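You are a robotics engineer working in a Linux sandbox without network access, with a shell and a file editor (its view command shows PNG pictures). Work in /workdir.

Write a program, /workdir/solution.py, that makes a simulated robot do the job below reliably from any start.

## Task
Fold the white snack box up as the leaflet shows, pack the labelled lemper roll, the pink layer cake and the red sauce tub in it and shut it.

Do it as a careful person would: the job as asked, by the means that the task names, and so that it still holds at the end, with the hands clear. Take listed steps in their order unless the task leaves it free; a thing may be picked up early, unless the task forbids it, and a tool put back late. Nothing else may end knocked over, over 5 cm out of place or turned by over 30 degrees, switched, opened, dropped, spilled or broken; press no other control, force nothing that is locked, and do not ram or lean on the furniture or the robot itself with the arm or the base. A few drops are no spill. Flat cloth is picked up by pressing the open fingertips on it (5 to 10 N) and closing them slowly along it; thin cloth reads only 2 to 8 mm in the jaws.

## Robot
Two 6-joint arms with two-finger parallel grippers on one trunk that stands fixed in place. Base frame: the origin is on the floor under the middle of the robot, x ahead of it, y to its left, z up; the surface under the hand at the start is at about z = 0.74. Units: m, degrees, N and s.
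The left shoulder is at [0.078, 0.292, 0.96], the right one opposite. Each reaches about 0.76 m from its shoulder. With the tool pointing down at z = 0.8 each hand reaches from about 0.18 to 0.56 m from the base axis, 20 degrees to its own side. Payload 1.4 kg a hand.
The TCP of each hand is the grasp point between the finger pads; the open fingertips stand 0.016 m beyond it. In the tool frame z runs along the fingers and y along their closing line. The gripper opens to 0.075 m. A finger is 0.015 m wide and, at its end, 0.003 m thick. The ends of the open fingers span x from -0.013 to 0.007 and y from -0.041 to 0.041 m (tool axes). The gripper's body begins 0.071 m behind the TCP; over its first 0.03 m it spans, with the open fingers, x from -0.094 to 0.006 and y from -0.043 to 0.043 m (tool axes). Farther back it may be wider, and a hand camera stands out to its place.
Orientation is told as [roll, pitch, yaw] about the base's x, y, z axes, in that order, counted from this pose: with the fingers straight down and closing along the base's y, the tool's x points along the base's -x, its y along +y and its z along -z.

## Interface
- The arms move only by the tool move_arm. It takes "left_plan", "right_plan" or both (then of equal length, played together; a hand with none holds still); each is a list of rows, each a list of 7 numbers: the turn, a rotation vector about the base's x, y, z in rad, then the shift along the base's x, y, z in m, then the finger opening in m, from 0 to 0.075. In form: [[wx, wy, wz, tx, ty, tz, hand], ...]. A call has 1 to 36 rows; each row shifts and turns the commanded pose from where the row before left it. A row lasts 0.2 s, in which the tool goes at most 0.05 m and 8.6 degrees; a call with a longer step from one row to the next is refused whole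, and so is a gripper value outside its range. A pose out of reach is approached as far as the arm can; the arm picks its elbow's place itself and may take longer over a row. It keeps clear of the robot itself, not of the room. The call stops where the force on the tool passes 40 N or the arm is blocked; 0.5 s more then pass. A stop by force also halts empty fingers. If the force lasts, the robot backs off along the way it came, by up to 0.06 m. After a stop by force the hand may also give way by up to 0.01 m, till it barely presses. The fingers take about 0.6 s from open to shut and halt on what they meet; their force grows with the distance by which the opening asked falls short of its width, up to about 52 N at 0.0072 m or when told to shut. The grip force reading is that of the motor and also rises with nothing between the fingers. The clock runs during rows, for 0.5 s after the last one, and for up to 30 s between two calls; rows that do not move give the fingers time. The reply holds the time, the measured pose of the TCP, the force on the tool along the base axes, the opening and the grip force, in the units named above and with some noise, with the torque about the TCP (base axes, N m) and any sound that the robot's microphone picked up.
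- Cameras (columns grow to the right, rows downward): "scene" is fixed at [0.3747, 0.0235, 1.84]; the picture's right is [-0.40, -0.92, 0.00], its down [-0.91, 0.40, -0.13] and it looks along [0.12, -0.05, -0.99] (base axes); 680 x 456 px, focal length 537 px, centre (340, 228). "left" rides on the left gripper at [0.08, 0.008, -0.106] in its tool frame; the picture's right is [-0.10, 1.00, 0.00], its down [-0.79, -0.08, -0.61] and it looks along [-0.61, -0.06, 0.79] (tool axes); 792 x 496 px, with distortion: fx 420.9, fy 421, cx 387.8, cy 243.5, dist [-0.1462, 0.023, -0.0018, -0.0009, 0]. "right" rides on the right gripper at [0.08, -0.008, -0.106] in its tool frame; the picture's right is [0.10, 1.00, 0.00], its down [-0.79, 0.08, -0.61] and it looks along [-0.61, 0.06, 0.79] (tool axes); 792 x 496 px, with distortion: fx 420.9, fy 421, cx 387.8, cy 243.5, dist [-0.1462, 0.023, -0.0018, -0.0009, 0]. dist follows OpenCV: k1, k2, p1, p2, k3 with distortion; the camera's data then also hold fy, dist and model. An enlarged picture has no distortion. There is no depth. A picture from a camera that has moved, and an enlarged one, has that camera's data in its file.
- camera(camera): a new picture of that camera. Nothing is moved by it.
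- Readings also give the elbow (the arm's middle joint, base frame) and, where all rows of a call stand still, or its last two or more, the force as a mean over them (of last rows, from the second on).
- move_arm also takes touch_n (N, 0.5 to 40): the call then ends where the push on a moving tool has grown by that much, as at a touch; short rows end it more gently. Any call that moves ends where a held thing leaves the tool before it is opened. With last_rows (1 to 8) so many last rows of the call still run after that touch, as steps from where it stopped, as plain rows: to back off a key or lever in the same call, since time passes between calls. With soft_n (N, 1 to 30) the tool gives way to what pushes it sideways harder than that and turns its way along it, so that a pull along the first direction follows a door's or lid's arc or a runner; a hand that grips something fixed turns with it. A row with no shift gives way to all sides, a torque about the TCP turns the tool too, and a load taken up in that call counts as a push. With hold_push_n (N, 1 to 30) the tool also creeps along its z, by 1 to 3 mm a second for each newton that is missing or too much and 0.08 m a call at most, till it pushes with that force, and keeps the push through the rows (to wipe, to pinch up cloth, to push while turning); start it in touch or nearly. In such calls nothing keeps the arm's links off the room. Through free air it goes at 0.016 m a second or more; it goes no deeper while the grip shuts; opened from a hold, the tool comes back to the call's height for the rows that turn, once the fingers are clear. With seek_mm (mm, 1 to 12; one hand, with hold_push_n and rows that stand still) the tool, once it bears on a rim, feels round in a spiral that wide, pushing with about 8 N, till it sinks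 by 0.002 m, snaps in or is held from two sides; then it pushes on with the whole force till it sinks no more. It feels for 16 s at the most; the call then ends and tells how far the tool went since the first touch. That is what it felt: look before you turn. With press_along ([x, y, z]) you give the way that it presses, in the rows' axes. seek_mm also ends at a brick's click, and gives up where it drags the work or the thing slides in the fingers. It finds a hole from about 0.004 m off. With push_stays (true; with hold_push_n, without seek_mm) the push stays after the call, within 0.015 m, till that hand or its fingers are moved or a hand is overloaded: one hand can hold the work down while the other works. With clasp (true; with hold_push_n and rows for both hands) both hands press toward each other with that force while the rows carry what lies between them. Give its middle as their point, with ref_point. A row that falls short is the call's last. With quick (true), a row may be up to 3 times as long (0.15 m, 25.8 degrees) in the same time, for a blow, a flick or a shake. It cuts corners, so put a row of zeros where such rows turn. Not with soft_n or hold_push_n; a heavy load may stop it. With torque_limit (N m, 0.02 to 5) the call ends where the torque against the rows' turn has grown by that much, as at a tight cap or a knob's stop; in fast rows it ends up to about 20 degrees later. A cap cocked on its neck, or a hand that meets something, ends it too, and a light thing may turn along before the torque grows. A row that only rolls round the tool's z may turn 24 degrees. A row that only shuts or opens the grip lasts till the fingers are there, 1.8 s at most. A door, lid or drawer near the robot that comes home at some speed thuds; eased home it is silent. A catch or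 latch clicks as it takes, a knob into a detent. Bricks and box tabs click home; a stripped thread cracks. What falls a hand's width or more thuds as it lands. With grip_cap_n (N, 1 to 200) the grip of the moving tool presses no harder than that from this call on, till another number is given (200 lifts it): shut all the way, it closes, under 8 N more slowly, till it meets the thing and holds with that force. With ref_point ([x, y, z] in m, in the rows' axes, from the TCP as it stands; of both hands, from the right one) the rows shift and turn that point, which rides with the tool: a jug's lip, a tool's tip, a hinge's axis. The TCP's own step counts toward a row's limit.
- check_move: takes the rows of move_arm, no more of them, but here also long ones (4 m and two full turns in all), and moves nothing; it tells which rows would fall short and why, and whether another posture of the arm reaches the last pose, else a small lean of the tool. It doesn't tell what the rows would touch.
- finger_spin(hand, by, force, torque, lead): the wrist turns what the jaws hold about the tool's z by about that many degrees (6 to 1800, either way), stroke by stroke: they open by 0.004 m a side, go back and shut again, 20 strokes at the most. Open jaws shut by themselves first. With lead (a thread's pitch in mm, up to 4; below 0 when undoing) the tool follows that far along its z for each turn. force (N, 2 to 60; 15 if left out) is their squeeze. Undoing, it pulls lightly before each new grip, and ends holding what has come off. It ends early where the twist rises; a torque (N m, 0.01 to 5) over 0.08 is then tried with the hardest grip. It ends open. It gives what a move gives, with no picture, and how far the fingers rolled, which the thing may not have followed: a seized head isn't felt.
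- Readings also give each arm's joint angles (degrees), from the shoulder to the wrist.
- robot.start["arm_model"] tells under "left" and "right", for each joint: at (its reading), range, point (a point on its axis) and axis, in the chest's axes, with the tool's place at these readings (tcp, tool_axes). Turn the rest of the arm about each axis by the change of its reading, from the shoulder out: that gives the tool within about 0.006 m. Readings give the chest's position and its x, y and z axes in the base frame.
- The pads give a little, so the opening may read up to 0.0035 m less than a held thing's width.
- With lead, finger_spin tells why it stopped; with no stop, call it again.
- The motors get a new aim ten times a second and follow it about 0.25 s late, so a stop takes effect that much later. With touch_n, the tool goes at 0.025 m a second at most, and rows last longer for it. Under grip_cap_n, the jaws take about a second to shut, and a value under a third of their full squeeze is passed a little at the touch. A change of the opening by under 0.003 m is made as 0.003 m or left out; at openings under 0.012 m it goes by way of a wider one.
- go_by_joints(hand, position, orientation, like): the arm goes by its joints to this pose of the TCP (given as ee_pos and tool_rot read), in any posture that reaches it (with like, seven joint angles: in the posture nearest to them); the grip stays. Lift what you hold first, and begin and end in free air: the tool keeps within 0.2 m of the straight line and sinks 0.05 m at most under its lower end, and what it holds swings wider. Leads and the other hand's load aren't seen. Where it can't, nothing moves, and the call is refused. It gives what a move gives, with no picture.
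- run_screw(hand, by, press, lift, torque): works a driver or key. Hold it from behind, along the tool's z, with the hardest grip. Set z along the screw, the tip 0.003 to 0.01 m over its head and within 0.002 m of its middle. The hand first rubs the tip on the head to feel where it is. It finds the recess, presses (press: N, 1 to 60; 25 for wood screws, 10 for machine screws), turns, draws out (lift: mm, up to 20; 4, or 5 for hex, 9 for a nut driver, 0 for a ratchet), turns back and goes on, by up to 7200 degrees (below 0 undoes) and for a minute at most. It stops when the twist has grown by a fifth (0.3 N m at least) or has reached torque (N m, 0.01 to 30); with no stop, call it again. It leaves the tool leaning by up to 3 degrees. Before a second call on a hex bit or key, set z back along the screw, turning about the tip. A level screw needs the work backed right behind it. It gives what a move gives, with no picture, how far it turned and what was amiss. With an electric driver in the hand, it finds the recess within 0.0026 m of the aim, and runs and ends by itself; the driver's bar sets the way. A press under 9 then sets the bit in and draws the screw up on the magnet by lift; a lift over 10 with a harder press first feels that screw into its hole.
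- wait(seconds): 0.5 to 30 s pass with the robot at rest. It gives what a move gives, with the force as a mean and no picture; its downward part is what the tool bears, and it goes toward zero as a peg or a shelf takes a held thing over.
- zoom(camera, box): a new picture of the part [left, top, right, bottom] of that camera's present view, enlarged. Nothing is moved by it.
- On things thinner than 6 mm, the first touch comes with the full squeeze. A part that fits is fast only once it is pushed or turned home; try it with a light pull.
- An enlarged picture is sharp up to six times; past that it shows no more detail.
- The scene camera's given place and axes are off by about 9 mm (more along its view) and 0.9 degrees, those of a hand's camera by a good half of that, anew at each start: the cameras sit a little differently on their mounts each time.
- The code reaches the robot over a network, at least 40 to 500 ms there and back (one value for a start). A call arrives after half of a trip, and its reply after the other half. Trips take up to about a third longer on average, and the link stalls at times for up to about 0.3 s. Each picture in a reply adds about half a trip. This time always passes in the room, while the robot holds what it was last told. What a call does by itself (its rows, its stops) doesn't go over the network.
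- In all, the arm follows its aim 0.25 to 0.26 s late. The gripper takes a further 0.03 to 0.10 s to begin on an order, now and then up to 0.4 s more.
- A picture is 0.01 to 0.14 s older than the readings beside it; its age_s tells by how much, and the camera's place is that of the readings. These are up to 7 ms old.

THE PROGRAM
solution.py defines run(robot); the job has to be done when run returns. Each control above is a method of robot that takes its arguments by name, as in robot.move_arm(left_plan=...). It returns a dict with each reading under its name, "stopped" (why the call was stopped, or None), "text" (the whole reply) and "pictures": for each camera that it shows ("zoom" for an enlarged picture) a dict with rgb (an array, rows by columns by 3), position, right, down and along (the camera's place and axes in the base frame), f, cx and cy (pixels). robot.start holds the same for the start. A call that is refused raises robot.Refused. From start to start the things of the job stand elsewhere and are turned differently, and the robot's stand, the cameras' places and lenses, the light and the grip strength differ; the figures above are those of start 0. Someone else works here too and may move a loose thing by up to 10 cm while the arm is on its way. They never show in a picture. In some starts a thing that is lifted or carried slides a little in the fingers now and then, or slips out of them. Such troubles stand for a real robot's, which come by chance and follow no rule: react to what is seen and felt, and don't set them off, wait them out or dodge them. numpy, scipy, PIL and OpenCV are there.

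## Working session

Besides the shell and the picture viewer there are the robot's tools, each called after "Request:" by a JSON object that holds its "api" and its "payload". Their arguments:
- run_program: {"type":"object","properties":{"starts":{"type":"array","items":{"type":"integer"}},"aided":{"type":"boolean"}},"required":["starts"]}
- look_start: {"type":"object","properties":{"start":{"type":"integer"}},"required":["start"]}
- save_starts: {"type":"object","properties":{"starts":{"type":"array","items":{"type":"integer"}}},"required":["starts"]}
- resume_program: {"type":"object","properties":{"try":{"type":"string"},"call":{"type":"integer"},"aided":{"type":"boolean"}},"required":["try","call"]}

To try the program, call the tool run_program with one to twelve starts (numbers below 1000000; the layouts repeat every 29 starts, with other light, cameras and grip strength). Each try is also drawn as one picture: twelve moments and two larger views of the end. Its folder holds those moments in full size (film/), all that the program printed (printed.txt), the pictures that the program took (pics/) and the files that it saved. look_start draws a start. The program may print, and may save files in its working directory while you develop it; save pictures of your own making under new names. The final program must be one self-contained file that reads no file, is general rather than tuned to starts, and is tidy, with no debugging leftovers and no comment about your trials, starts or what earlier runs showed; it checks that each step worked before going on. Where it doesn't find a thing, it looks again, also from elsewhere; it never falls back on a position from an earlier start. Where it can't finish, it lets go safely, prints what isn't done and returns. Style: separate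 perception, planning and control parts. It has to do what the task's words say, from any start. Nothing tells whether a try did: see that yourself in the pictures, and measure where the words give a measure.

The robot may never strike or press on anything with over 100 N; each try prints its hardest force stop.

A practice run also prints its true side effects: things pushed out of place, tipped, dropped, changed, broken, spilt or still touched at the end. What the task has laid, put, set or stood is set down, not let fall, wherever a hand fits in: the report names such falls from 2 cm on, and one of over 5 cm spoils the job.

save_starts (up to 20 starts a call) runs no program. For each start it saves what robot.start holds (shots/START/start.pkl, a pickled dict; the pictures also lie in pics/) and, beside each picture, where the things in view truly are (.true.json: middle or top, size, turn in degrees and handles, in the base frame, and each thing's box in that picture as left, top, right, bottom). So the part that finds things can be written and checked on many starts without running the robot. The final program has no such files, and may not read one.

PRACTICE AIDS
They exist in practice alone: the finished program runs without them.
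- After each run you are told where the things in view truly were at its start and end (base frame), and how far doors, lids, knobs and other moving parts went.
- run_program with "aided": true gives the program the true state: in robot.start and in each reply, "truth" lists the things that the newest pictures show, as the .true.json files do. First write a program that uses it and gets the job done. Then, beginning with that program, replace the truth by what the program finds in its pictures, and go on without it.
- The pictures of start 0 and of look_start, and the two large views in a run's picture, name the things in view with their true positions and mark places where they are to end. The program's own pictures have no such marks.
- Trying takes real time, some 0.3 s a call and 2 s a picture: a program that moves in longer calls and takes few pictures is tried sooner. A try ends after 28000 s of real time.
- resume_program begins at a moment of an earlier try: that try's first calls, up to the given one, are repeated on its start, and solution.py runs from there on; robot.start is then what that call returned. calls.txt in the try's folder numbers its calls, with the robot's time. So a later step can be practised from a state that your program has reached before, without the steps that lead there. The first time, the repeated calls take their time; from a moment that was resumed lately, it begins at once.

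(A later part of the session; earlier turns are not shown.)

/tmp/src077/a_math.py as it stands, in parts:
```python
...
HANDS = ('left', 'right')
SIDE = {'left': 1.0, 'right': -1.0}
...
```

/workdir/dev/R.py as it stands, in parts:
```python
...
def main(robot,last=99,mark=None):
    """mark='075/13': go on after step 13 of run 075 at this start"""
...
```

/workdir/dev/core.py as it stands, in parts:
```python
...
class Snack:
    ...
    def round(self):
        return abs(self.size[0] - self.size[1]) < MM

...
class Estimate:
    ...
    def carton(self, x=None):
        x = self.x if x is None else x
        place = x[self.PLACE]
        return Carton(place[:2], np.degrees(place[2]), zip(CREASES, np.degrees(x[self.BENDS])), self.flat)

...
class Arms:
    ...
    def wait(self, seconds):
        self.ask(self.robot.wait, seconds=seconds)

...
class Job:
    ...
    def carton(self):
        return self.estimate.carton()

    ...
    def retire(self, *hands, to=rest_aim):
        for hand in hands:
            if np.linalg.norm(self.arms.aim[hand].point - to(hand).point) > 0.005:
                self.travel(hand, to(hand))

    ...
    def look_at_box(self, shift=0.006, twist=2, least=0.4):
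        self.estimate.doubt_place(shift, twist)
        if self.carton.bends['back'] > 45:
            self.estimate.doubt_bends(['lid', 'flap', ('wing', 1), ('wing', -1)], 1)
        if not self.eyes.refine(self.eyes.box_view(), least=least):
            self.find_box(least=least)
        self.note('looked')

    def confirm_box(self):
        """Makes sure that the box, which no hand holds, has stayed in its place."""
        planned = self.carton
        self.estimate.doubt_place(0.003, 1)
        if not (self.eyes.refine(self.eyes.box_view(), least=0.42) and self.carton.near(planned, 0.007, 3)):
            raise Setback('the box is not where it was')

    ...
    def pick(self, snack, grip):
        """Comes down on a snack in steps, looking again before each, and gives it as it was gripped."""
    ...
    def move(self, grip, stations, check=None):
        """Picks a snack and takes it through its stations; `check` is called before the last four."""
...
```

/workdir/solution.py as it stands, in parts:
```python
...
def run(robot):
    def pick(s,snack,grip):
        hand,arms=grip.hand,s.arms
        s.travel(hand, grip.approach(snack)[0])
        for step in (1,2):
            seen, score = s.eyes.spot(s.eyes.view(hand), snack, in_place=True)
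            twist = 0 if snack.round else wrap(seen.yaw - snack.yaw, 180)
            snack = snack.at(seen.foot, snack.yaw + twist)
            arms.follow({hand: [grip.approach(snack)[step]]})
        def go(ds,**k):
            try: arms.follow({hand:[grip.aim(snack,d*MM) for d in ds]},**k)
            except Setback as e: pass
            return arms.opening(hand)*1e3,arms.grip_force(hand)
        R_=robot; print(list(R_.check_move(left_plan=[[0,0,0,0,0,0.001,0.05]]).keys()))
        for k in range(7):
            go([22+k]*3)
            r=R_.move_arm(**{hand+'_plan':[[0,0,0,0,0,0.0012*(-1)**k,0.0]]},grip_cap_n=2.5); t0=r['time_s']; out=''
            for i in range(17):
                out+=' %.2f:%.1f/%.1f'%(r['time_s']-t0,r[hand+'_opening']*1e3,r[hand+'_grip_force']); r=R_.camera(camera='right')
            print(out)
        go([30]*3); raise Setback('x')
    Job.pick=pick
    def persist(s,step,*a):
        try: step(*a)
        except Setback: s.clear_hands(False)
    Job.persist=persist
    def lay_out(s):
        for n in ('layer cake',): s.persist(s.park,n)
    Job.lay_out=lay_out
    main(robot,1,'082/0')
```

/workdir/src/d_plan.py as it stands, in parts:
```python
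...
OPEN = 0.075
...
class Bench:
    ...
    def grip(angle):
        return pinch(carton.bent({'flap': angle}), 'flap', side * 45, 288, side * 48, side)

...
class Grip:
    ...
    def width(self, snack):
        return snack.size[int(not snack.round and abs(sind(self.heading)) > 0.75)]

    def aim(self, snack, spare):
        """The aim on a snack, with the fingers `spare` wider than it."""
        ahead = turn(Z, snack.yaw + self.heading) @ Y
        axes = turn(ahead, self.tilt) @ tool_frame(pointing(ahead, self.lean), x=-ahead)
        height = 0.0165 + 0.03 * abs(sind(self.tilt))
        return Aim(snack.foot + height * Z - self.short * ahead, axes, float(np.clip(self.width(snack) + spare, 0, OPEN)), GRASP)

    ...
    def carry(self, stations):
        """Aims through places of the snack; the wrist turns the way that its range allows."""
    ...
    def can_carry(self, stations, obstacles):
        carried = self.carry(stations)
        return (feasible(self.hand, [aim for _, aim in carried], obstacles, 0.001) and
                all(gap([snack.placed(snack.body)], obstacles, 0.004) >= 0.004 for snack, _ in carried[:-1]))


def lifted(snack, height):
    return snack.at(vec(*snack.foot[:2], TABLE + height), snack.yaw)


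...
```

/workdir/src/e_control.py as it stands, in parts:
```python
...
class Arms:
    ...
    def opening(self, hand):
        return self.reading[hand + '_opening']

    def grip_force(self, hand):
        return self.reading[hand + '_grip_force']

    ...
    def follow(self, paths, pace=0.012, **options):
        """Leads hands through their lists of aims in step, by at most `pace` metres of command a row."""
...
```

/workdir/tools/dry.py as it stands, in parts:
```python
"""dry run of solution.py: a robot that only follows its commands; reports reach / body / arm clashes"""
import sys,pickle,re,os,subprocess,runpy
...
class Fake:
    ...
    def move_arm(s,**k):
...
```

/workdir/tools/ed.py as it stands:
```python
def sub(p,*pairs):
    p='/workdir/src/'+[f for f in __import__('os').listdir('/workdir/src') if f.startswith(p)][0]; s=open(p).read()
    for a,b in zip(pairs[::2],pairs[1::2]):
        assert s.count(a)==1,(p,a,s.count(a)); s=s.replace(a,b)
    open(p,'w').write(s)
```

Request:
{"api": "resume_program", "payload": {"try": "runs/082_start66", "call": 26}}

```text
start 66: the program ran to its end; ended at 43 s after 12 calls; force stops 0; side effects: sb cake is still touched; picture: runs/090_start66/film.png
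truly, at the start (base frame, m): white snack box middle [0.346, -0.155, 0.741], turned -89.0 degrees; labelled lemper roll middle [0.389, 0.161, 0.757], turned 149.0 degrees; white snack box inside top [0.35, -0.155, 0.743], turned -89.0 degrees; pink layer cake middle [0.448, 0.078, 0.751], turned -124.0 degrees; red sauce tub middle [0.282, -0.449, 0.753], turned -166.0 degrees; white snack box left front ear middle [0.251, -0.035, 0.741], turned to -0.0 degrees (shut 90.0, open 0.0); white snack box left wall top middle [0.343, 0.012, 0.741], turned to 0.0 degrees (shut 90.0, open 0.0); white snack box left inner wall middle [0.342, 0.047, 0.741], turned to 0.0 degrees (shut 90.0, open 0.0); white snack box left outer wall middle [0.344, -0.024, 0.741], turned to 0.0 degrees (shut 90.0, open 0.0); white snack box right outer wall middle [0.349, -0.286, 0.741], turned to 0.0 degrees (shut 90.0, open 0.0); white snack box right wall top middle [0.35, -0.322, 0.741], turned to 0.0 degrees (shut 90.0, open 0.0); white snack box right front ear middle [0.256, -0.279, 0.741], turned to -0.0 degrees (shut 90.0, open 0.0); white snack box right inner wall middle [0.35, -0.357, 0.741], turned to 0.0 degrees (shut 90.0, open 0.0); white snack box right back ear middle [0.441, -0.276, 0.741], turned to 0.0 degrees (shut 90.0, open 0.0); white snack box left back ear middle [0.437, -0.031, 0.741], turned to 0.0 degrees (shut 90.0, open 0.0); white snack box front wall middle [0.253, -0.157, 0.741], turned to 0.0 degrees (shut 90.0, open 0.0)
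truly, at the end (base frame, m): white snack box middle [0.346, -0.155, 0.741], turned -89.0 degrees; labelled lemper roll middle [0.389, 0.161, 0.757], turned 149.0 degrees; white snack box inside top [0.35, -0.155, 0.743], turned -89.0 degrees; pink layer cake middle [0.448, 0.079, 0.751], turned -123.0 degrees; red sauce tub middle [0.282, -0.449, 0.753], turned -166.0 degrees; white snack box left inner wall middle [0.342, 0.047, 0.741], turned to 0.0 degrees (shut 90.0, open 0.0); white snack box left back ear middle [0.437, -0.031, 0.741], turned to 0.0 degrees (shut 90.0, open 0.0); white snack box left wall top middle [0.343, 0.012, 0.741], turned to 0.0 degrees (shut 90.0, open 0.0); white snack box left outer wall middle [0.344, -0.024, 0.741], turned to 0.0 degrees (shut 90.0, open 0.0); white snack box left lid wing middle [0.531, -0.04, 0.741], turned to 0.0 degrees (shut 90.0, open 0.0); white snack box right inner wall middle [0.35, -0.357, 0.741], turned to 0.0 degrees (shut 90.0, open 0.0); white snack box left front ear middle [0.251, -0.035, 0.741], turned to -0.0 degrees (shut 90.0, open 0.0); white snack box right wall top middle [0.35, -0.322, 0.741], turned to 0.0 degrees (shut 90.0, open 0.0); white snack box right front ear middle [0.256, -0.279, 0.741], turned to -0.0 degrees (shut 90.0, open 0.0); white snack box back wall middle [0.44, -0.153, 0.741], turned to -0.0 degrees (shut 90.0, open 0.0); white snack box right outer wall middle [0.349, -0.286, 0.741], turned to 0.0 degrees (shut 90.0, open 0.0)
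truly, parts that move: white snack box left front ear turns from 90 (shut) to 0 (open) degrees: -0 at the start, -0 to -0 on the way, -0 at the end; white snack box left wall top turns from 90 (shut) to 0 (open) degrees: 0 at the start, 0 to 0 on the way, 0 at the end; white snack box left inner wall turns from 90 (shut) to 0 (open) degrees: 0 at the start, 0 to 0 on the way, 0 at the end; white snack box left outer wall turns from 90 (shut) to 0 (open) degrees: 0 at the start, 0 to 0 on the way, 0 at the end; white snack box right outer wall turns from 90 (shut) to 0 (open) degrees: 0 at the start, 0 to 0 on the way, 0 at the end; white snack box right wall top turns from 90 (shut) to 0 (open) degrees: 0 at the start, 0 to 0 on the way, 0 at the end; white snack box right front ear turns from 90 (shut) to 0 (open) degrees: -0 at the start, -0 to -0 on the way, -0 at the end; white snack box right inner wall turns from 90 (shut) to 0 (open) degrees: 0 at the start, 0 to 0 on the way, 0 at the end
FAILED in 1 lay the blank out at call 33: KeyError('time_s') | setbacks 0 | lid=-0.0?
```

```bash
cd /workdir && cut -c1-420 runs/090*/log.txt
```

```text
== 1 lay the blank out
#27 snacks [0.89] roll at [389 161] err(0,-3,1) z0 tilt0 cake at [448  78] err(-3,-2,0) z0 tilt0  tub at [ 282 -449] err(-4,-6,0) z0 tilt0 open [74.9, 74.9]
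['stopped', 'text', 'every row is in reach', 'pictures']
!! pick:22 < move:2042 < move_aside:2068 < park:2061 < persist:27 < lay_out:31 KeyError('time_s')
#34 failed l(-232,104,19)F(0,0,-1)o54 r(242,-78,189)F(-0,0,0)o75 box d(-2,2,0) | 
END FAILED in 1 lay the blank out at call 33: KeyError('time_s') | 
```

```bash
cd /workdir && python3 - <<'E'
s=open('solution.py').read()
a=s.index("        R_=robot"); b=s.index("        go([30]*3)")
s=s[:a]+'''        R_=robot
        for k in range(36):
            go([22+0.4*(k%9)]*3)
            r=R_.move_arm(**{hand+'_plan':[[0,0,0,0,0,0.0012*(-1)**k,0.0]]},grip_cap_n=(2.5,2.5,4,1.5)[k//9]); t0=r['time_s']; out=''
            for i in range(6):
                out+=' %.1f/%.1f'%(r[hand+'_opening']*1e3,r[hand+'_grip_force']); r=R_.wait(seconds=0.5)
            print('%.1f %.2f'%(54+0.4*(k%9),(r['time_s']-t0)/6),out)
'''+s[b:]
open('solution.py','w').write(s)
E
```

```text
(no output)
```

Request:
{"api": "resume_program", "payload": {"try": "runs/082_start66", "call": 26}}

```text
start 66: the program ran to its end; ended at 380 s after 298 calls; force stops 0; side effects: none; picture: runs/091_start66/film.png
truly, at the start (base frame, m): white snack box middle [0.346, -0.155, 0.741], turned -89.0 degrees; labelled lemper roll middle [0.389, 0.161, 0.757], turned 149.0 degrees; white snack box inside top [0.35, -0.155, 0.743], turned -89.0 degrees; pink layer cake middle [0.448, 0.078, 0.751], turned -124.0 degrees; red sauce tub middle [0.282, -0.449, 0.753], turned -166.0 degrees; white snack box left front ear middle [0.251, -0.035, 0.741], turned to -0.0 degrees (shut 90.0, open 0.0); white snack box left wall top middle [0.343, 0.012, 0.741], turned to 0.0 degrees (shut 90.0, open 0.0); white snack box left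 inner wall middle [0.342, 0.047, 0.741], turned to 0.0 degrees (shut 90.0, open 0.0); white snack box left outer wall middle [0.344, -0.024, 0.741], turned to 0.0 degrees (shut 90.0, open 0.0); white snack box right outer wall middle [0.349, -0.286, 0.741], turned to 0.0 degrees (shut 90.0, open 0.0); white snack box right wall top middle [0.35, -0.322, 0.741], turned to 0.0 degrees (shut 90.0, open 0.0); white snack box right front ear middle [0.256, -0.279, 0.741], turned to -0.0 degrees (shut 90.0, open 0.0); white snack box right inner wall middle [0.35, -0.357, 0.741], turned to 0.0 degrees (shut 90.0, open 0.0); white snack box right back ear middle [0.441, -0.276, 0.741], turned to 0.0 degrees (shut 90.0, open 0.0); white snack box left back ear middle [0.437, -0.031, 0.741], turned to 0.0 degrees (shut 90.0, open 0.0); white snack box front wall middle [0.253, -0.157, 0.741], turned to 0.0 degrees (shut 90.0, open 0.0)
truly, at the end (base frame, m): white snack box middle [0.346, -0.155, 0.741], turned -89.0 degrees; labelled lemper roll middle [0.389, 0.161, 0.757], turned 149.0 degrees; white snack box inside top [0.35, -0.155, 0.743], turned -89.0 degrees; pink layer cake middle [0.45, 0.076, 0.751], turned -123.0 degrees; red sauce tub middle [0.282, -0.449, 0.753], turned -166.0 degrees; white snack box right inner wall middle [0.35, -0.357, 0.741], turned to 0.0 degrees (shut 90.0, open 0.0); white snack box right wall top middle [0.35, -0.322, 0.741], turned to 0.0 degrees (shut 90.0, open 0.0); white snack box right front ear middle [0.256, -0.279, 0.741], turned to -0.0 degrees (shut 90.0, open 0.0); white snack box right outer wall middle [0.349, -0.286, 0.741], turned to 0.0 degrees (shut 90.0, open 0.0); white snack box right back ear middle [0.441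, -0.276, 0.741], turned to 0.0 degrees (shut 90.0, open 0.0); white snack box front wall middle [0.253, -0.157, 0.741], turned to 0.0 degrees (shut 90.0, open 0.0); white snack box right lid wing middle [0.536, -0.263, 0.741], turned to 0.0 degrees (shut 90.0, open 0.0); white snack box back wall middle [0.44, -0.153, 0.741], turned to -0.0 degrees (shut 90.0, open 0.0); white snack box lid middle [0.533, -0.151, 0.741], turned to -0.0 degrees (shut 90.0, open 0.0); white snack box left inner wall middle [0.342, 0.047, 0.741], turned to 0.0 degrees (shut 90.0, open 0.0); white snack box left front ear middle [0.251, -0.035, 0.741], turned to -0.0 degrees (shut 90.0, open 0.0)
truly, parts that move: white snack box left front ear turns from 90 (shut) to 0 (open) degrees: -0 at the start, -0 to -0 on the way, -0 at the end; white snack box left wall top turns from 90 (shut) to 0 (open) degrees: 0 at the start, 0 to 0 on the way, 0 at the end; white snack box left inner wall turns from 90 (shut) to 0 (open) degrees: 0 at the start, 0 to 0 on the way, 0 at the end; white snack box left outer wall turns from 90 (shut) to 0 (open) degrees: 0 at the start, 0 to 0 on the way, 0 at the end; white snack box right outer wall turns from 90 (shut) to 0 (open) degrees: 0 at the start, 0 to 0 on the way, 0 at the end; white snack box right wall top turns from 90 (shut) to 0 (open) degrees: 0 at the start, 0 to 0 on the way, 0 at the end; white snack box right front ear turns from 90 (shut) to 0 (open) degrees: -0 at the start, -0 to -0 on the way, -0 at the end; white snack box right inner wall turns from 90 (shut) to 0 (open) degrees: 0 at the start, 0 to 0 on the way, 0 at the end
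ok | setbacks 0 | lid=-0.0?
```

```bash
cd /workdir && cut -c1-220 runs/091*/log.txt
```

```text
== 1 lay the blank out
#27 snacks [0.89] roll at [389 161] err(0,-3,1) z0 tilt0 cake at [448  78] err(-3,-2,0) z0 tilt0  tub at [ 282 -449] err(-4,-6,0) z0 tilt0 open [74.9, 74.9]
54.0 1.10  44.1/0.0 29.7/3.3 29.4/2.7 29.4/3.1 29.4/2.9 29.4/2.3
54.4 1.13  35.3/0.1 29.7/2.0 29.7/2.3 29.7/2.2 29.7/2.0 29.7/2.3
54.8 1.10  44.8/0.0 30.4/2.5 30.1/2.0 30.1/1.7 30.1/1.8 30.1/1.7
55.2 1.10  46.2/0.0 31.1/0.9 29.0/3.4 29.0/3.1 29.0/3.8 29.0/3.0
55.6 1.10  44.1/0.1 29.7/2.9 29.4/3.0 29.4/2.6 29.4/2.7 29.4/2.3
56.0 1.12  40.6/0.1 29.0/2.5 29.0/3.4 29.0/3.2 29.0/2.9 29.0/2.8
56.4 1.10  40.3/0.0 29.0/3.0 29.0/3.1 29.0/3.8 29.0/3.5 29.0/3.2
56.8 1.10  40.9/0.1 29.4/2.4 29.4/2.9 29.4/2.0 29.4/3.0 29.4/2.5
57.2 1.10  39.5/0.2 28.7/4.2 28.7/4.2 28.7/4.1 28.7/4.3 28.7/3.7
54.0 1.10  34.7/0.1 29.4/3.1 29.4/2.9 29.4/2.9 29.4/2.3 29.4/2.8
54.4 1.12  35.3/0.0 29.7/2.4 29.7/2.4 29.7/2.5 29.7/2.4 29.7/1.9
54.8 1.10  44.8/0.0 30.1/2.9 30.1/1.4 30.1/1.8 30.1/1.7 30.1/1.9
55.2 1.10  39.2/0.0 30.4/1.7 30.4/1.7 30.4/1.7 30.4/1.1 30.4/1.5
55.6 1.10  45.5/0.0 30.8/2.0 27.3/6.5 27.3/7.0 27.3/6.7 27.3/6.8
56.0 1.12  47.3/0.1 30.1/5.5 29.7/2.7 29.7/1.7 29.7/2.2 29.7/2.2
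56.4 1.12  46.5/0.1 31.8/1.6 29.4/3.1 29.4/3.0 29.4/3.1 29.4/3.0
56.8 1.12  40.9/0.1 29.0/3.3 29.0/3.3 29.0/3.2 29.0/3.6 29.0/3.3
57.2 1.12  39.5/0.0 30.4/2.0 30.4/1.9 30.4/1.5 30.4/1.8 30.4/1.9
54.0 1.12  35.7/0.1 26.9/8.7 26.9/8.2 26.9/7.6 26.9/8.1 26.9/8.1
54.4 1.12  32.9/0.0 28.0/4.8 28.0/4.9 28.0/4.9 28.0/5.2 28.0/4.6
54.8 1.12  39.2/0.1 28.3/4.1 28.3/4.6 28.3/5.0 28.3/4.4 28.3/4.8
55.2 1.12  39.2/0.2 28.3/4.5 28.3/4.3 28.3/3.9 28.3/3.9 28.3/4.1
55.6 1.10  37.4/0.0 29.0/2.9 29.4/2.9 29.4/3.1 29.4/3.4 29.4/3.3
56.0 1.10  41.3/0.0 29.7/2.4 26.9/7.5 26.9/7.1 26.9/7.0 26.9/7.5
56.4 1.10  39.9/0.0 28.7/2.8 29.0/3.4 29.0/3.3 29.0/3.8 29.0/3.8
56.8 1.10  44.8/0.1 30.4/2.4 28.0/5.4 28.0/4.5 28.0/4.6 28.0/5.5
57.2 1.10  47.3/0.0 32.2/0.1 26.6/8.5 26.9/7.6 26.9/7.5 26.9/7.2
54.0 1.12  42.0/0.1 30.1/2.1 30.1/1.6 30.1/1.8 30.1/1.5 30.1/1.7
54.4 1.12  44.1/0.1 29.7/2.4 29.7/2.4 29.7/2.8 29.7/2.4 29.7/2.0
54.8 1.12  38.5/0.0 29.7/2.2 29.7/1.6 29.7/1.9 29.7/1.6 29.7/1.3
55.2 1.12  40.9/0.0 30.4/1.9 30.4/1.9 30.4/1.7 30.4/2.3 30.4/2.1
55.6 1.12  37.4/0.2 31.5/1.7 31.8/2.6 31.8/1.9 31.8/2.5 31.8/2.0
56.0 1.12  43.7/0.0 29.4/2.7 29.0/2.6 29.0/2.9 29.4/2.9 29.4/2.3
56.4 1.12  38.5/0.0 29.7/2.7 29.7/2.7 29.7/2.0 29.7/2.3 29.7/2.0
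56.8 1.12  46.5/0.2 31.5/14.7 29.4/2.4 29.4/2.7 29.4/2.7 29.4/3.2
57.2 1.10  47.3/0.1 31.1/10.9 29.7/1.8 29.7/2.7 29.7/2.0 29.7/2.3
MARK 1 call 71 t=380
END ok | 
```

```bash
cd /workdir && python3 - <<'E'
s=open('solution.py').read()
a=s.index("        R_=robot"); b=s.index("        go([30]*3)")
s=s[:a]+'''        mode,cap,start=V; out=[]; cap=cap['cake' not in snack.name]
        for k in range(150):
            go([start+0.3*(k%10)]*3)
            if mode=='M':
                r=robot.move_arm(**{hand+'_plan':[[0,0,0,0,0,0.0012*(-1)**j,0.0] for j in range(12)]},grip_cap_n=cap); out.append((r[hand+'_opening']*1e3,r[hand+'_grip_force']))
            else: out.append(go([-75]*5,grip_cap_n=cap))
        print(snack.name,V)
        print(' o',''.join('0123456789abcdefghijklmnop'[int(np.clip(round(o)-20,0,25))] for o,g in out))
        print(' g',''.join('0123456789X'[int(np.clip(round(g),0,10))] for o,g in out))
'''+s[b:]
s=s.replace("for n in ('layer cake',)","for n in ('layer cake','lemper roll')").replace("main(robot,1,'082/0')","main(robot,1)")
import re
s=re.sub(r"V=\{.*\}\[","V={66:('S',(1.8,2.5),32),95:('S',(1.8,2.5),14),124:('M',(1.8,2.5),32),153:('S',(1.8,2.5),32)}[",s)
open('solution.py','w').write(s)
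E
```

```text
(no output)
```

Request:
{"api": "run_program", "payload": {"starts": [66,95,124,153], "aided": true}}

```text
start 66: the program ran to its end; ended at 1744 s after 645 calls; force stops 0; side effects: sb roll broken; picture: runs/092_start66/film.png
truly, at the start (base frame, m): white snack box middle [0.346, -0.155, 0.741], turned -89.0 degrees; labelled lemper roll middle [0.389, 0.161, 0.757], turned 149.0 degrees; white snack box inside top [0.35, -0.155, 0.743], turned -89.0 degrees; pink layer cake middle [0.448, 0.078, 0.751], turned -124.0 degrees; red sauce tub middle [0.282, -0.449, 0.753], turned -166.0 degrees; white snack box left front ear middle [0.251, -0.035, 0.741], turned to -0.0 degrees (shut 90.0, open 0.0); white snack box left wall top middle [0.343, 0.012, 0.741], turned to 0.0 degrees (shut 90.0, open 0.0); white snack box left inner wall middle [0.342, 0.047, 0.741], turned to 0.0 degrees (shut 90.0, open 0.0); white snack box left outer wall middle [0.344, -0.024, 0.741], turned to 0.0 degrees (shut 90.0, open 0.0); white snack box right outer wall middle [0.349, -0.286, 0.741], turned to 0.0 degrees (shut 90.0, open 0.0); white snack box right wall top middle [0.35, -0.322, 0.741], turned to 0.0 degrees (shut 90.0, open 0.0); white snack box right front ear middle [0.256, -0.279, 0.741], turned to -0.0 degrees (shut 90.0, open 0.0); white snack box right inner wall middle [0.35, -0.357, 0.741], turned to 0.0 degrees (shut 90.0, open 0.0); white snack box right back ear middle [0.441, -0.276, 0.741], turned to 0.0 degrees (shut 90.0, open 0.0); white snack box left back ear middle [0.437, -0.031, 0.741], turned to 0.0 degrees (shut 90.0, open 0.0); white snack box front wall middle [0.253, -0.157, 0.741], turned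 to 0.0 degrees (shut 90.0, open 0.0)
truly, at the end (base frame, m): white snack box middle [0.346, -0.155, 0.741], turned -89.0 degrees; labelled lemper roll middle [0.405, 0.188, 0.757], turned 150.0 degrees; white snack box inside top [0.35, -0.155, 0.743], turned -89.0 degrees; pink layer cake middle [0.45, 0.077, 0.751], turned -124.0 degrees; red sauce tub middle [0.282, -0.449, 0.753], turned -166.0 degrees; white snack box right inner wall middle [0.35, -0.357, 0.741], turned to 0.0 degrees (shut 90.0, open 0.0); white snack box right wall top middle [0.35, -0.322, 0.741], turned to 0.0 degrees (shut 90.0, open 0.0); white snack box right front ear middle [0.256, -0.279, 0.741], turned to -0.0 degrees (shut 90.0, open 0.0); white snack box right outer wall middle [0.349, -0.286, 0.741], turned to 0.0 degrees (shut 90.0, open 0.0); white snack box right back ear middle [0.441, -0.276, 0.741], turned to 0.0 degrees (shut 90.0, open 0.0); white snack box front wall middle [0.253, -0.157, 0.741], turned to 0.0 degrees (shut 90.0, open 0.0); white snack box back wall middle [0.44, -0.153, 0.741], turned to -0.0 degrees (shut 90.0, open 0.0); white snack box right lid wing middle [0.536, -0.263, 0.741], turned to 0.0 degrees (shut 90.0, open 0.0); white snack box lid middle [0.533, -0.151, 0.741], turned to -0.0 degrees (shut 90.0, open 0.0); white snack box left inner wall middle [0.342, 0.047, 0.741], turned to 0.0 degrees (shut 90.0, open 0.0); white snack box left front ear middle [0.251, -0.035, 0.741], turned to -0.0 degrees (shut 90.0, open 0.0)
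truly, parts that move: white snack box left front ear turns from 90 (shut) to 0 (open) degrees: -0 at the start, -0 to -0 on the way, -0 at the end; white snack box left wall top turns from 90 (shut) to 0 (open) degrees: 0 at the start, 0 to 0 on the way, 0 at the end; white snack box left inner wall turns from 90 (shut) to 0 (open) degrees: 0 at the start, 0 to 0 on the way, 0 at the end; white snack box left outer wall turns from 90 (shut) to 0 (open) degrees: 0 at the start, 0 to 0 on the way, 0 at the end; white snack box right outer wall turns from 90 (shut) to 0 (open) degrees: 0 at the start, 0 to 0 on the way, 0 at the end; white snack box right wall top turns from 90 (shut) to 0 (open) degrees: 0 at the start, 0 to 0 on the way, 0 at the end; white snack box right front ear turns from 90 (shut) to 0 (open) degrees: -0 at the start, -0 to -0 on the way, -0 at the end; white snack box right inner wall turns from 90 (shut) to 0 (open) degrees: 0 at the start, 0 to 0 on the way, 0 at the end
ok | setbacks 0 | lid=-0.0

start 95: the program ran to its end; ended at 1396 s after 645 calls; force stops 0; side effects: sb roll broken; sb cake broken; picture: runs/092_start95/film.png
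truly, at the start (base frame, m): white snack box middle [0.346, -0.155, 0.741], turned -89.0 degrees; labelled lemper roll middle [0.389, 0.161, 0.757], turned 149.0 degrees; white snack box inside top [0.35, -0.155, 0.743], turned -89.0 degrees; pink layer cake middle [0.448, 0.078, 0.751], turned -124.0 degrees; red sauce tub middle [0.282, -0.449, 0.753], turned -166.0 degrees; white snack box left front ear middle [0.251, -0.035, 0.741], turned to -0.0 degrees (shut 90.0, open 0.0); white snack box left inner wall middle [0.342, 0.047, 0.741], turned to 0.0 degrees (shut 90.0, open 0.0); white snack box left wall top middle [0.343, 0.012, 0.741], turned to 0.0 degrees (shut 90.0, open 0.0); white snack box left outer wall middle [0.344, -0.024, 0.741], turned to 0.0 degrees (shut 90.0, open 0.0); white snack box right outer wall middle [0.349, -0.286, 0.741], turned to 0.0 degrees (shut 90.0, open 0.0); white snack box right wall top middle [0.35, -0.322, 0.741], turned to 0.0 degrees (shut 90.0, open 0.0); white snack box left back ear middle [0.437, -0.031, 0.741], turned to 0.0 degrees (shut 90.0, open 0.0); white snack box right front ear middle [0.256, -0.279, 0.741], turned to -0.0 degrees (shut 90.0, open 0.0); white snack box right inner wall middle [0.35, -0.357, 0.741], turned to 0.0 degrees (shut 90.0, open 0.0); white snack box front wall middle [0.253, -0.157, 0.741], turned to 0.0 degrees (shut 90.0, open 0.0); white snack box right back ear middle [0.441, -0.276, 0.741], turned to 0.0 degrees (shut 90.0, open 0.0)
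truly, at the end (base frame, m): white snack box middle [0.346, -0.155, 0.741], turned -89.0 degrees; labelled lemper roll middle [0.404, 0.248, 0.757], turned 145.0 degrees; white snack box inside top [0.35, -0.155, 0.743], turned -89.0 degrees; pink layer cake middle [0.457, 0.073, 0.751], turned -123.0 degrees; red sauce tub middle [0.282, -0.449, 0.753], turned -166.0 degrees; white snack box right inner wall middle [0.35, -0.357, 0.741], turned to 0.0 degrees (shut 90.0, open 0.0); white snack box right wall top middle [0.35, -0.322, 0.741], turned to 0.0 degrees (shut 90.0, open 0.0); white snack box right front ear middle [0.256, -0.279, 0.741], turned to -0.0 degrees (shut 90.0, open 0.0); white snack box right outer wall middle [0.349, -0.286, 0.741], turned to 0.0 degrees (shut 90.0, open 0.0); white snack box right back ear middle [0.441, -0.276, 0.741], turned to 0.0 degrees (shut 90.0, open 0.0); white snack box front wall middle [0.253, -0.157, 0.741], turned to 0.0 degrees (shut 90.0, open 0.0); white snack box right lid wing middle [0.536, -0.263, 0.741], turned to 0.0 degrees (shut 90.0, open 0.0); white snack box back wall middle [0.44, -0.153, 0.741], turned to -0.0 degrees (shut 90.0, open 0.0); white snack box lid middle [0.533, -0.151, 0.741], turned to -0.0 degrees (shut 90.0, open 0.0); white snack box left inner wall middle [0.342, 0.047, 0.741], turned to 0.0 degrees (shut 90.0, open 0.0); white snack box left front ear middle [0.251, -0.035, 0.741], turned to -0.0 degrees (shut 90.0, open 0.0)
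truly, parts that move: white snack box left front ear turns from 90 (shut) to 0 (open) degrees: -0 at the start, -0 to -0 on the way, -0 at the end; white snack box left inner wall turns from 90 (shut) to 0 (open) degrees: 0 at the start, 0 to 0 on the way, 0 at the end; white snack box left wall top turns from 90 (shut) to 0 (open) degrees: 0 at the start, 0 to 0 on the way, 0 at the end; white snack box left outer wall turns from 90 (shut) to 0 (open) degrees: 0 at the start, 0 to 0 on the way, 0 at the end; white snack box right outer wall turns from 90 (shut) to 0 (open) degrees: 0 at the start, 0 to 0 on the way, 0 at the end; white snack box right wall top turns from 90 (shut) to 0 (open) degrees: 0 at the start, 0 to 0 on the way, 0 at the end; white snack box left back ear turns from 90 (shut) to 0 (open) degrees: 0 at the start, 0 to 0 on the way, 0 at the end; white snack box right front ear turns from 90 (shut) to 0 (open) degrees: -0 at the start, -0 to -0 on the way, -0 at the end
ok | setbacks 0 | lid=-0.0

start 124: the program ran to its end; ended at 1387 s after 645 calls; force stops 0; side effects: none; picture: runs/092_start124/film.png
truly, at the start (base frame, m): white snack box middle [0.346, -0.155, 0.741], turned -89.0 degrees; labelled lemper roll middle [0.389, 0.161, 0.757], turned 149.0 degrees; white snack box inside top [0.35, -0.155, 0.743], turned -89.0 degrees; pink layer cake middle [0.448, 0.078, 0.751], turned -124.0 degrees; red sauce tub middle [0.282, -0.449, 0.753], turned -166.0 degrees; white snack box right outer wall middle [0.349, -0.286, 0.741], turned to 0.0 degrees (shut 90.0, open 0.0); white snack box right wall top middle [0.35, -0.322, 0.741], turned to 0.0 degrees (shut 90.0, open 0.0); white snack box right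 front ear middle [0.256, -0.279, 0.741], turned to -0.0 degrees (shut 90.0, open 0.0); white snack box right back ear middle [0.442, -0.276, 0.741], turned to 0.0 degrees (shut 90.0, open 0.0); white snack box right inner wall middle [0.35, -0.357, 0.741], turned to 0.0 degrees (shut 90.0, open 0.0); white snack box front wall middle [0.253, -0.157, 0.741], turned to 0.0 degrees (shut 90.0, open 0.0); white snack box back wall middle [0.441, -0.153, 0.741], turned to -0.0 degrees (shut 90.0, open 0.0); white snack box right lid wing middle [0.536, -0.262, 0.741], turned to 0.0 degrees (shut 90.0, open 0.0); white snack box lid middle [0.533, -0.151, 0.741], turned to -0.0 degrees (shut 90.0, open 0.0); white snack box left outer wall middle [0.344, -0.024, 0.741], turned to 0.0 degrees (shut 90.0, open 0.0); white snack box left front ear middle [0.251, -0.034, 0.741], turned to -0.0 degrees (shut 90.0, open 0.0)
truly, at the end (base frame, m): white snack box middle [0.346, -0.155, 0.741], turned -89.0 degrees; labelled lemper roll middle [0.399, 0.176, 0.757], turned 150.0 degrees; white snack box inside top [0.35, -0.155, 0.743], turned -89.0 degrees; pink layer cake middle [0.474, 0.062, 0.751], turned -120.0 degrees; red sauce tub middle [0.282, -0.449, 0.753], turned -166.0 degrees; white snack box right inner wall middle [0.35, -0.357, 0.741], turned to 0.0 degrees (shut 90.0, open 0.0); white snack box right wall top middle [0.35, -0.322, 0.741], turned to 0.0 degrees (shut 90.0, open 0.0); white snack box right front ear middle [0.256, -0.279, 0.741], turned to -0.0 degrees (shut 90.0, open 0.0); white snack box right outer wall middle [0.349, -0.286, 0.741], turned to 0.0 degrees (shut 90.0, open 0.0); white snack box right back ear middle [0.442, -0.276, 0.741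], turned to 0.0 degrees (shut 90.0, open 0.0); white snack box front wall middle [0.253, -0.157, 0.741], turned to 0.0 degrees (shut 90.0, open 0.0); white snack box back wall middle [0.441, -0.153, 0.741], turned to -0.0 degrees (shut 90.0, open 0.0); white snack box right lid wing middle [0.536, -0.262, 0.741], turned to 0.0 degrees (shut 90.0, open 0.0); white snack box lid middle [0.533, -0.151, 0.741], turned to -0.0 degrees (shut 90.0, open 0.0); white snack box left inner wall middle [0.342, 0.047, 0.741], turned to 0.0 degrees (shut 90.0, open 0.0); white snack box left front ear middle [0.251, -0.034, 0.741], turned to -0.0 degrees (shut 90.0, open 0.0)
truly, parts that move: white snack box right outer wall turns from 90 (shut) to 0 (open) degrees: 0 at the start, 0 to 0 on the way, 0 at the end; white snack box right wall top turns from 90 (shut) to 0 (open) degrees: 0 at the start, 0 to 0 on the way, 0 at the end; white snack box right front ear turns from 90 (shut) to 0 (open) degrees: -0 at the start, -0 to -0 on the way, -0 at the end; white snack box right back ear turns from 90 (shut) to 0 (open) degrees: 0 at the start, 0 to 0 on the way, 0 at the end; white snack box right inner wall turns from 90 (shut) to 0 (open) degrees: 0 at the start, 0 to 0 on the way, 0 at the end; white snack box front wall turns from 90 (shut) to 0 (open) degrees: 0 at the start, 0 to 0 on the way, 0 at the end; white snack box back wall turns from 90 (shut) to 0 (open) degrees: -0 at the start, -0 to -0 on the way, -0 at the end; white snack box right lid wing turns from 90 (shut) to 0 (open) degrees: 0 at the start, 0 to 0 on the way, 0 at the end
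ok | setbacks 0 | lid=-0.0

start 153: the program ran to its end; ended at 1715 s after 645 calls; force stops 0; side effects: sb cake broken; picture: runs/092_start153/film.png
truly, at the start (base frame, m): white snack box middle [0.346, -0.155, 0.741], turned -89.0 degrees; labelled lemper roll middle [0.389, 0.161, 0.757], turned 149.0 degrees; white snack box inside top [0.35, -0.155, 0.743], turned -89.0 degrees; pink layer cake middle [0.448, 0.078, 0.751], turned -124.0 degrees; red sauce tub middle [0.282, -0.449, 0.753], turned -166.0 degrees; white snack box right outer wall middle [0.349, -0.286, 0.741], turned to 0.0 degrees (shut 90.0, open 0.0); white snack box right wall top middle [0.35, -0.322, 0.741], turned to 0.0 degrees (shut 90.0, open 0.0); white snack box right inner wall middle [0.35, -0.357, 0.741], turned to 0.0 degrees (shut 90.0, open 0.0); white snack box right front ear middle [0.256, -0.279, 0.741], turned to -0.0 degrees (shut 90.0, open 0.0); white snack box right back ear middle [0.441, -0.276, 0.741], turned to 0.0 degrees (shut 90.0, open 0.0); white snack box left front ear middle [0.251, -0.035, 0.741], turned to -0.0 degrees (shut 90.0, open 0.0); white snack box left wall top middle [0.343, 0.012, 0.741], turned to 0.0 degrees (shut 90.0, open 0.0); white snack box left inner wall middle [0.342, 0.047, 0.741], turned to 0.0 degrees (shut 90.0, open 0.0); white snack box left outer wall middle [0.344, -0.024, 0.741], turned to 0.0 degrees (shut 90.0, open 0.0); white snack box front wall middle [0.253, -0.157, 0.741], turned to 0.0 degrees (shut 90.0, open 0.0); white snack box back wall middle [0.44, -0.153, 0.741], turned to -0.0 degrees (shut 90.0, open 0.0)
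truly, at the end (base frame, m): white snack box middle [0.346, -0.155, 0.741], turned -89.0 degrees; labelled lemper roll middle [0.395, 0.169, 0.757], turned 150.0 degrees; white snack box inside top [0.35, -0.155, 0.743], turned -89.0 degrees; pink layer cake middle [0.452, 0.076, 0.751], turned -124.0 degrees; red sauce tub middle [0.282, -0.449, 0.753], turned -166.0 degrees; white snack box right inner wall middle [0.35, -0.357, 0.741], turned to 0.0 degrees (shut 90.0, open 0.0); white snack box right wall top middle [0.35, -0.322, 0.741], turned to 0.0 degrees (shut 90.0, open 0.0); white snack box right front ear middle [0.256, -0.279, 0.741], turned to -0.0 degrees (shut 90.0, open 0.0); white snack box right outer wall middle [0.349, -0.286, 0.741], turned to 0.0 degrees (shut 90.0, open 0.0); white snack box right back ear middle [0.441, -0.276, 0.741], turned to 0.0 degrees (shut 90.0, open 0.0); white snack box front wall middle [0.253, -0.157, 0.741], turned to 0.0 degrees (shut 90.0, open 0.0); white snack box back wall middle [0.44, -0.153, 0.741], turned to -0.0 degrees (shut 90.0, open 0.0); white snack box right lid wing middle [0.536, -0.263, 0.741], turned to 0.0 degrees (shut 90.0, open 0.0); white snack box lid middle [0.533, -0.151, 0.741], turned to -0.0 degrees (shut 90.0, open 0.0); white snack box left inner wall middle [0.342, 0.047, 0.741], turned to 0.0 degrees (shut 90.0, open 0.0); white snack box left front ear middle [0.251, -0.035, 0.741], turned to -0.0 degrees (shut 90.0, open 0.0)
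truly, parts that move: white snack box right outer wall turns from 90 (shut) to 0 (open) degrees: 0 at the start, 0 to 0 on the way, 0 at the end; white snack box right wall top turns from 90 (shut) to 0 (open) degrees: 0 at the start, 0 to 0 on the way, 0 at the end; white snack box right inner wall turns from 90 (shut) to 0 (open) degrees: 0 at the start, 0 to 0 on the way, 0 at the end; white snack box right front ear turns from 90 (shut) to 0 (open) degrees: -0 at the start, -0 to -0 on the way, -0 at the end; white snack box right back ear turns from 90 (shut) to 0 (open) degrees: 0 at the start, 0 to 0 on the way, 0 at the end; white snack box left front ear turns from 90 (shut) to 0 (open) degrees: -0 at the start, -0 to -0 on the way, -0 at the end; white snack box left wall top turns from 90 (shut) to 0 (open) degrees: 0 at the start, 0 to 0 on the way, 0 at the end; white snack box left inner wall turns from 90 (shut) to 0 (open) degrees: 0 at the start, 0 to 0 on the way, 0 at the end
ok | setbacks 0 | lid=-0.0
```

```bash
cd /workdir && for d in runs/092*; do echo $d; grep -h -A2 "^layer\|^lemper" $d/log.txt | grep -v '^--' | cut -c1-160; done
```

```text
runs/092_start124
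layer cake ('M', (1.8, 2.5), 32)
 o ab9bba9abbabb799bcaabaa9ba9aaaaa97c9a9a9a79a999aa79aa999aaa9aabbc9aaaa97979aa9aa979779aaaaab9b999aaaa79799aa999bbcab99aaa7799ba9baa799999aa9887a899aaa
 g 2222232221212532102222222222222237222226162222221532223222162222221291363622123235255222232232223210252532212X0222212222265232229125222222224556422211
lemper roll ('M', (1.8, 2.5), 32)
 o eeeefffcffdefdfffgffegdeffffffhehegigfgcfihhfifefdcecfeiffeehfeegiffeecehghccffeeeieefeeceghefffgfgggeeefffghfhehfffeeefefefecgfgeeeeefffeefceefdfeegf
 g 23532326X9322922X1XX6232241XX0322232223422232228X4424122XX8832222222234X22356XX322222X854X2192232X222222322324322211X86X2222X63X2622212228X842228197X9
runs/092_start153
layer cake ('S', (1.8, 2.5), 32)
 o 997cc9ac9baab7a9aaaa7a74666746245542445465645645456664666446445646445554654645544566466644455546464655656645446546644555566644464422544544552445444445
 g 22522221222215222221626X222163X22136222222231222222213322232232232222232232322222322222222222232322222222223222233323332222233223256224122227222322322
lemper roll ('S', (1.8, 2.5), 32)
 o ceeffdfccefecfefccccedefccccefcdeecfcdccefeccfccccfefcfefdececccfcceceddefefcccedfcfffccecedcfccfdecedeecfcceeeecabbbeccbbebccddedbdebbbbdcedbbbbbbccd
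 g 532324255322422255452322455422542241544422254255542325222324245425534244322255423252224425345244242424235254323357554334642444222262154443322545445442
runs/092_start66
layer cake ('S', (1.8, 2.5), 32)
 o 5888899878888899999baab899aa9ba99aa9aaa8b99b899a8baab89aaaab899a999aaaaa989999a89999a9ab8ba999a9aaab8b8a9aa9b8b9899aaa8aaab99a9baa8b8a8aaa8b899a99a99b
 g 343332237332232222223223222221232322222323222223322323232232222222222222223222232223222233332222332222332322222222222233221232222223323223333222222222
lemper roll ('S', (1.8, 2.5), 32)
 o ccccfbecceceabbccbbedabbdddcadebbdcdddaabbccbbbdaaaaaa8899989bc888999bab889ca89a88988c789a9b88989b989ab89999a98ab99a9988abb7a889a858768966774436756673
 g 5344253442426443445125442224522444312154452444425566447644454235554533325641244344445365414355454245332544442352243243542227245334923522454445X2242226
runs/092_start95
layer cake ('S', (1.8, 2.5), 14)
 o ab78aacaabaa79acaba79c9caab58849979a77888569977a874825624745546033445533333344453353341421333533434432334411151321340002223200022223220320221202033242
 g 1263221121216222222521212218215222212222364122222253X21X2222222523222232232121222212316236323223222134222256625336312653232166523221225135223362523323
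lemper roll ('S', (1.8, 2.5), 14)
 o eedfdfccbdfeccfccccdfeeffccecfdfcfffadbede8bcc9cbaabb9c999aaabb9c999aabacbcc9b9cabbccca9aacbacca8abaaacac69977779989a777789976966868888677877886687766
 g 324341556422552555642232255352424222535232232162345236255554423516555424222253625221224544334224653644242X22665522422555532247255142232644244325525454
```

```bash
cd /workdir
cat tools/ed.py; python3 - <<'E'
import sys; sys.path.insert(0,'tools')
from ed import sub
sub('b',"how far it may be squeezed (m)","the grip that it bears (N)","'green', 'pale', 0.005)","'green', 'pale', 2.5)","'pink', 'pink', 0.003)","'pink', 'pink', 2.0)","'red', 'pale', 0.005)]","'red', 'pale', 4.5)]")
sub('d',"self.aim(a.at(foot, yaw), -a.squeeze)","self.aim(a.at(foot, yaw), -OPEN)",
'''        end = [snack.at(carton.at(x, y - 20, 80), yaw), snack.at(carton.at(x, y - 8, 40), yaw), snack.at(carton.at(x, y, 3), yaw)]
        for beside in (snack.at(carton.at(-165 * SIDE[grip.hand], -25), yaw), snack):
            for height in (0.015, 0.048):
                stations = [snack, lifted(snack, height), lifted(beside, height), lifted(beside, 0.08)] + end
                if grip.can_carry(stations, obstacles):
                    return grip, stations
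''','''        over, within, slot = (snack.at(carton.at(x, y - back, z), yaw) for back, z in ((20, 0), (8, 40), (0, 3)))
        asides = (snack.at(carton.at(-165 * SIDE[grip.hand], -25), yaw), snack)
        for high, aside, low in product((0.1, 0.082), asides, (0.015, 0.048)):
            stations = [snack, lifted(snack, low), lifted(aside, low), lifted(aside, high), lifted(over, high), within, slot]
            if grip.can_carry(stations, obstacles):
                return grip, stations
''')
sub('g','''        arms.follow({hand: [grip.aim(snack, 0.014)]})
        arms.follow({hand: [grip.aim(snack, -snack.squeeze)] * 7}, grip_cap_n=4.5)
''','''        arms.follow({hand: [grip.aim(snack, -OPEN)] * 12}, grip_cap_n=snack.squeeze)
''',
"return self.arms.grip_force(grip.hand) > 0.8 and self.arms.opening(grip.hand) < grip.width(snack) + 0.012",
"return abs(self.arms.opening(grip.hand) - grip.width(snack)) < 0.012",
'''        self.arms.follow({grip.hand: [aim for _, aim in grip.carry(stations)]}, pace=0.015, holding=True)
''','''        """Under a lower cap the fingers keep their grip, but don't squeeze anew as soft food gives."""
        aims = [aim for _, aim in grip.carry(stations)]
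        self.arms.follow({grip.hand: aims}, pace=0.015, holding=True, grip_cap_n=stations[0].squeeze / 2)
''',
'''        if self.has(stations[0], grip):
            way, now''','''        self.arms.wait(2)
        if self.has(stations[0], grip):
            way, now''',
'''    def move(self, grip, stations, check=None):
        """Picks a snack and takes it through its stations; `check` is called before the last four."""
        stations = [self.pick(stations[0], grip)] + stations[1:]
        try:
            if check:
                self.carry(grip, stations[:-4])
                check()
            self.carry(grip, stations[-5:])
''','''    def move(self, grip, stations, halts=()):
        """Picks a snack and takes it through its stations; at those numbered in `halts` the box's place is confirmed."""
        stations = [self.pick(stations[0], grip)] + stations[1:]
        try:
            for first, last in zip((0,) + halts, halts + (len(stations),)):
                self.carry(grip, stations[first:last + 1])
                if last in halts:
                    self.confirm_box()
''',
'''            self.move(*plan, self.confirm_box)
''','''            self.move(*plan, halts=(3, 4))
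            self.retire(*HANDS)
            self.look_at_box()
''')
E
sed -n 1,22p src/a_math.py; sed -n '/^def any_grips/,$p' src/d_plan.py; grep -n "def grip_force" -B1 -A2 src/e_control.py; grep -c grip_force src/*.py
```

```text
def sub(p,*pairs):
    p='/workdir/src/'+[f for f in __import__('os').listdir('/workdir/src') if f.startswith(p)][0]; s=open(p).read()
    for a,b in zip(pairs[::2],pairs[1::2]):
        assert s.count(a)==1,(p,a,s.count(a)); s=s.replace(a,b)
    open(p,'w').write(s)
import re
from itertools import islice

import numpy as np
import cv2
from scipy.spatial import ConvexHull, cKDTree
from scipy.spatial.transform import Rotation

# ----------------------------------------------------------------------------
# Geometry
# ----------------------------------------------------------------------------
MM = 0.001
X, Y, Z = np.eye(3)
HANDS = ('left', 'right')
SIDE = {'left': 1.0, 'right': -1.0}
OTHER = {'left': 'right', 'right': 'left'}
TOOL_DOWN = np.diag([-1.0, 1.0, -1.0])


def vec(*v):
    return np.array(v, float)

def any_grips(snack, obstacles):
    """All grips that reach a snack, the squarest first."""
    headings = ([(h, 0) for h in range(0, 360, 30)] if snack.round else
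                [(h + d, abs(d) / 15 + 3 * (h % 180 > 0)) for h in (0, 90, 180, 270) for d in (0, 15, -15, 30, -30)])
    postures = [(lean, tilt, 0) for lean in (-30, -15, 0, 15, 28, 38, 46) for tilt in (0, 12, -12)] + [(49, 0, s) for s in (0, 0.5, 0.85)]
    grips = [(cost + abs(tilt) / 15 + abs(lean - 15) / 25 + 5 * share + rank,
              Grip(hand, heading, lean, tilt, share * snack.size[int(abs(sind(heading)) < 0.75)] / 2))
             for rank, hand in enumerate(hands_for(snack)) for heading, cost in headings for lean, tilt, share in postures]
    return (grip for _, grip in sorted(grips, key=lambda pair: pair[0]) if feasible(grip.hand, grip.approach(snack), obstacles))


def crowding(feet, swept, others):
    """How far places fall short of leaving room for the work and for fingers between the snacks."""
    short = np.maximum(0.05 - cKDTree(swept[:, :2]).query(feet[..., :2])[0], 0)
    return short + sum(np.maximum(0.095 - np.linalg.norm(feet - other.foot, axis=-1), 0) for other in others)


def plan_parking(snack, others, swept, tabletop, obstacles):
    """A grip and the stations that bring a snack to a free place, turned so that it can be packed from there."""
    feet = MAP_POINTS[::4, ::4].reshape(-1, 3)
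    known = tabletop.bare[tabletop.cells(feet)] | (np.linalg.norm(feet - snack.foot, axis=1) < 0.06)
    feet = feet[known & (tabletop.inset(feet) > 0.04) & (cKDTree(obstacles).query(feet)[0] > 0.045)]
    for grip in islice(any_grips(snack, obstacles), 12):
        out = np.linalg.norm(level(feet - SHOULDER[grip.hand]), axis=1)
        cost = (20 * crowding(feet, swept, others) + 0.3 * np.linalg.norm(feet - snack.foot, axis=1) + 2 * np.maximum(abs(out - 0.42) - 0.12, 0)
                + 3 * np.maximum(0.07 - tabletop.inset(feet), 0) + 99 * (out > 0.61))
        for foot in feet[np.argsort(cost)[:40]]:
            for twist in (0, 30, -30, 60, -60):
                yaw = bearing(foot - SHOULDER[grip.hand]) + twist * SIDE[grip.hand] - 90
                for parked in (snack.at(foot, yaw + flip) for flip in ([-grip.heading] if snack.round else (0, 180))):
                    if feasible(grip.hand, grip.approach(parked), obstacles) and next(packing_grips(parked, obstacles), None):
                        for height in (0.012, 0.045):
                            stations = [snack, lifted(snack, height), lifted(parked, height), parked]
                            if grip.can_carry(stations, obstacles):
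                                return grip, stations
    return None
25-
26:    def grip_force(self, hand):
27-        return self.reading[hand + '_grip_force']
28-
src/a_math.py:0
src/b_model.py:0
src/c_vision.py:0
src/d_plan.py:0
src/e_control.py:2
src/f_senses.py:0
src/g_job.py:0
```

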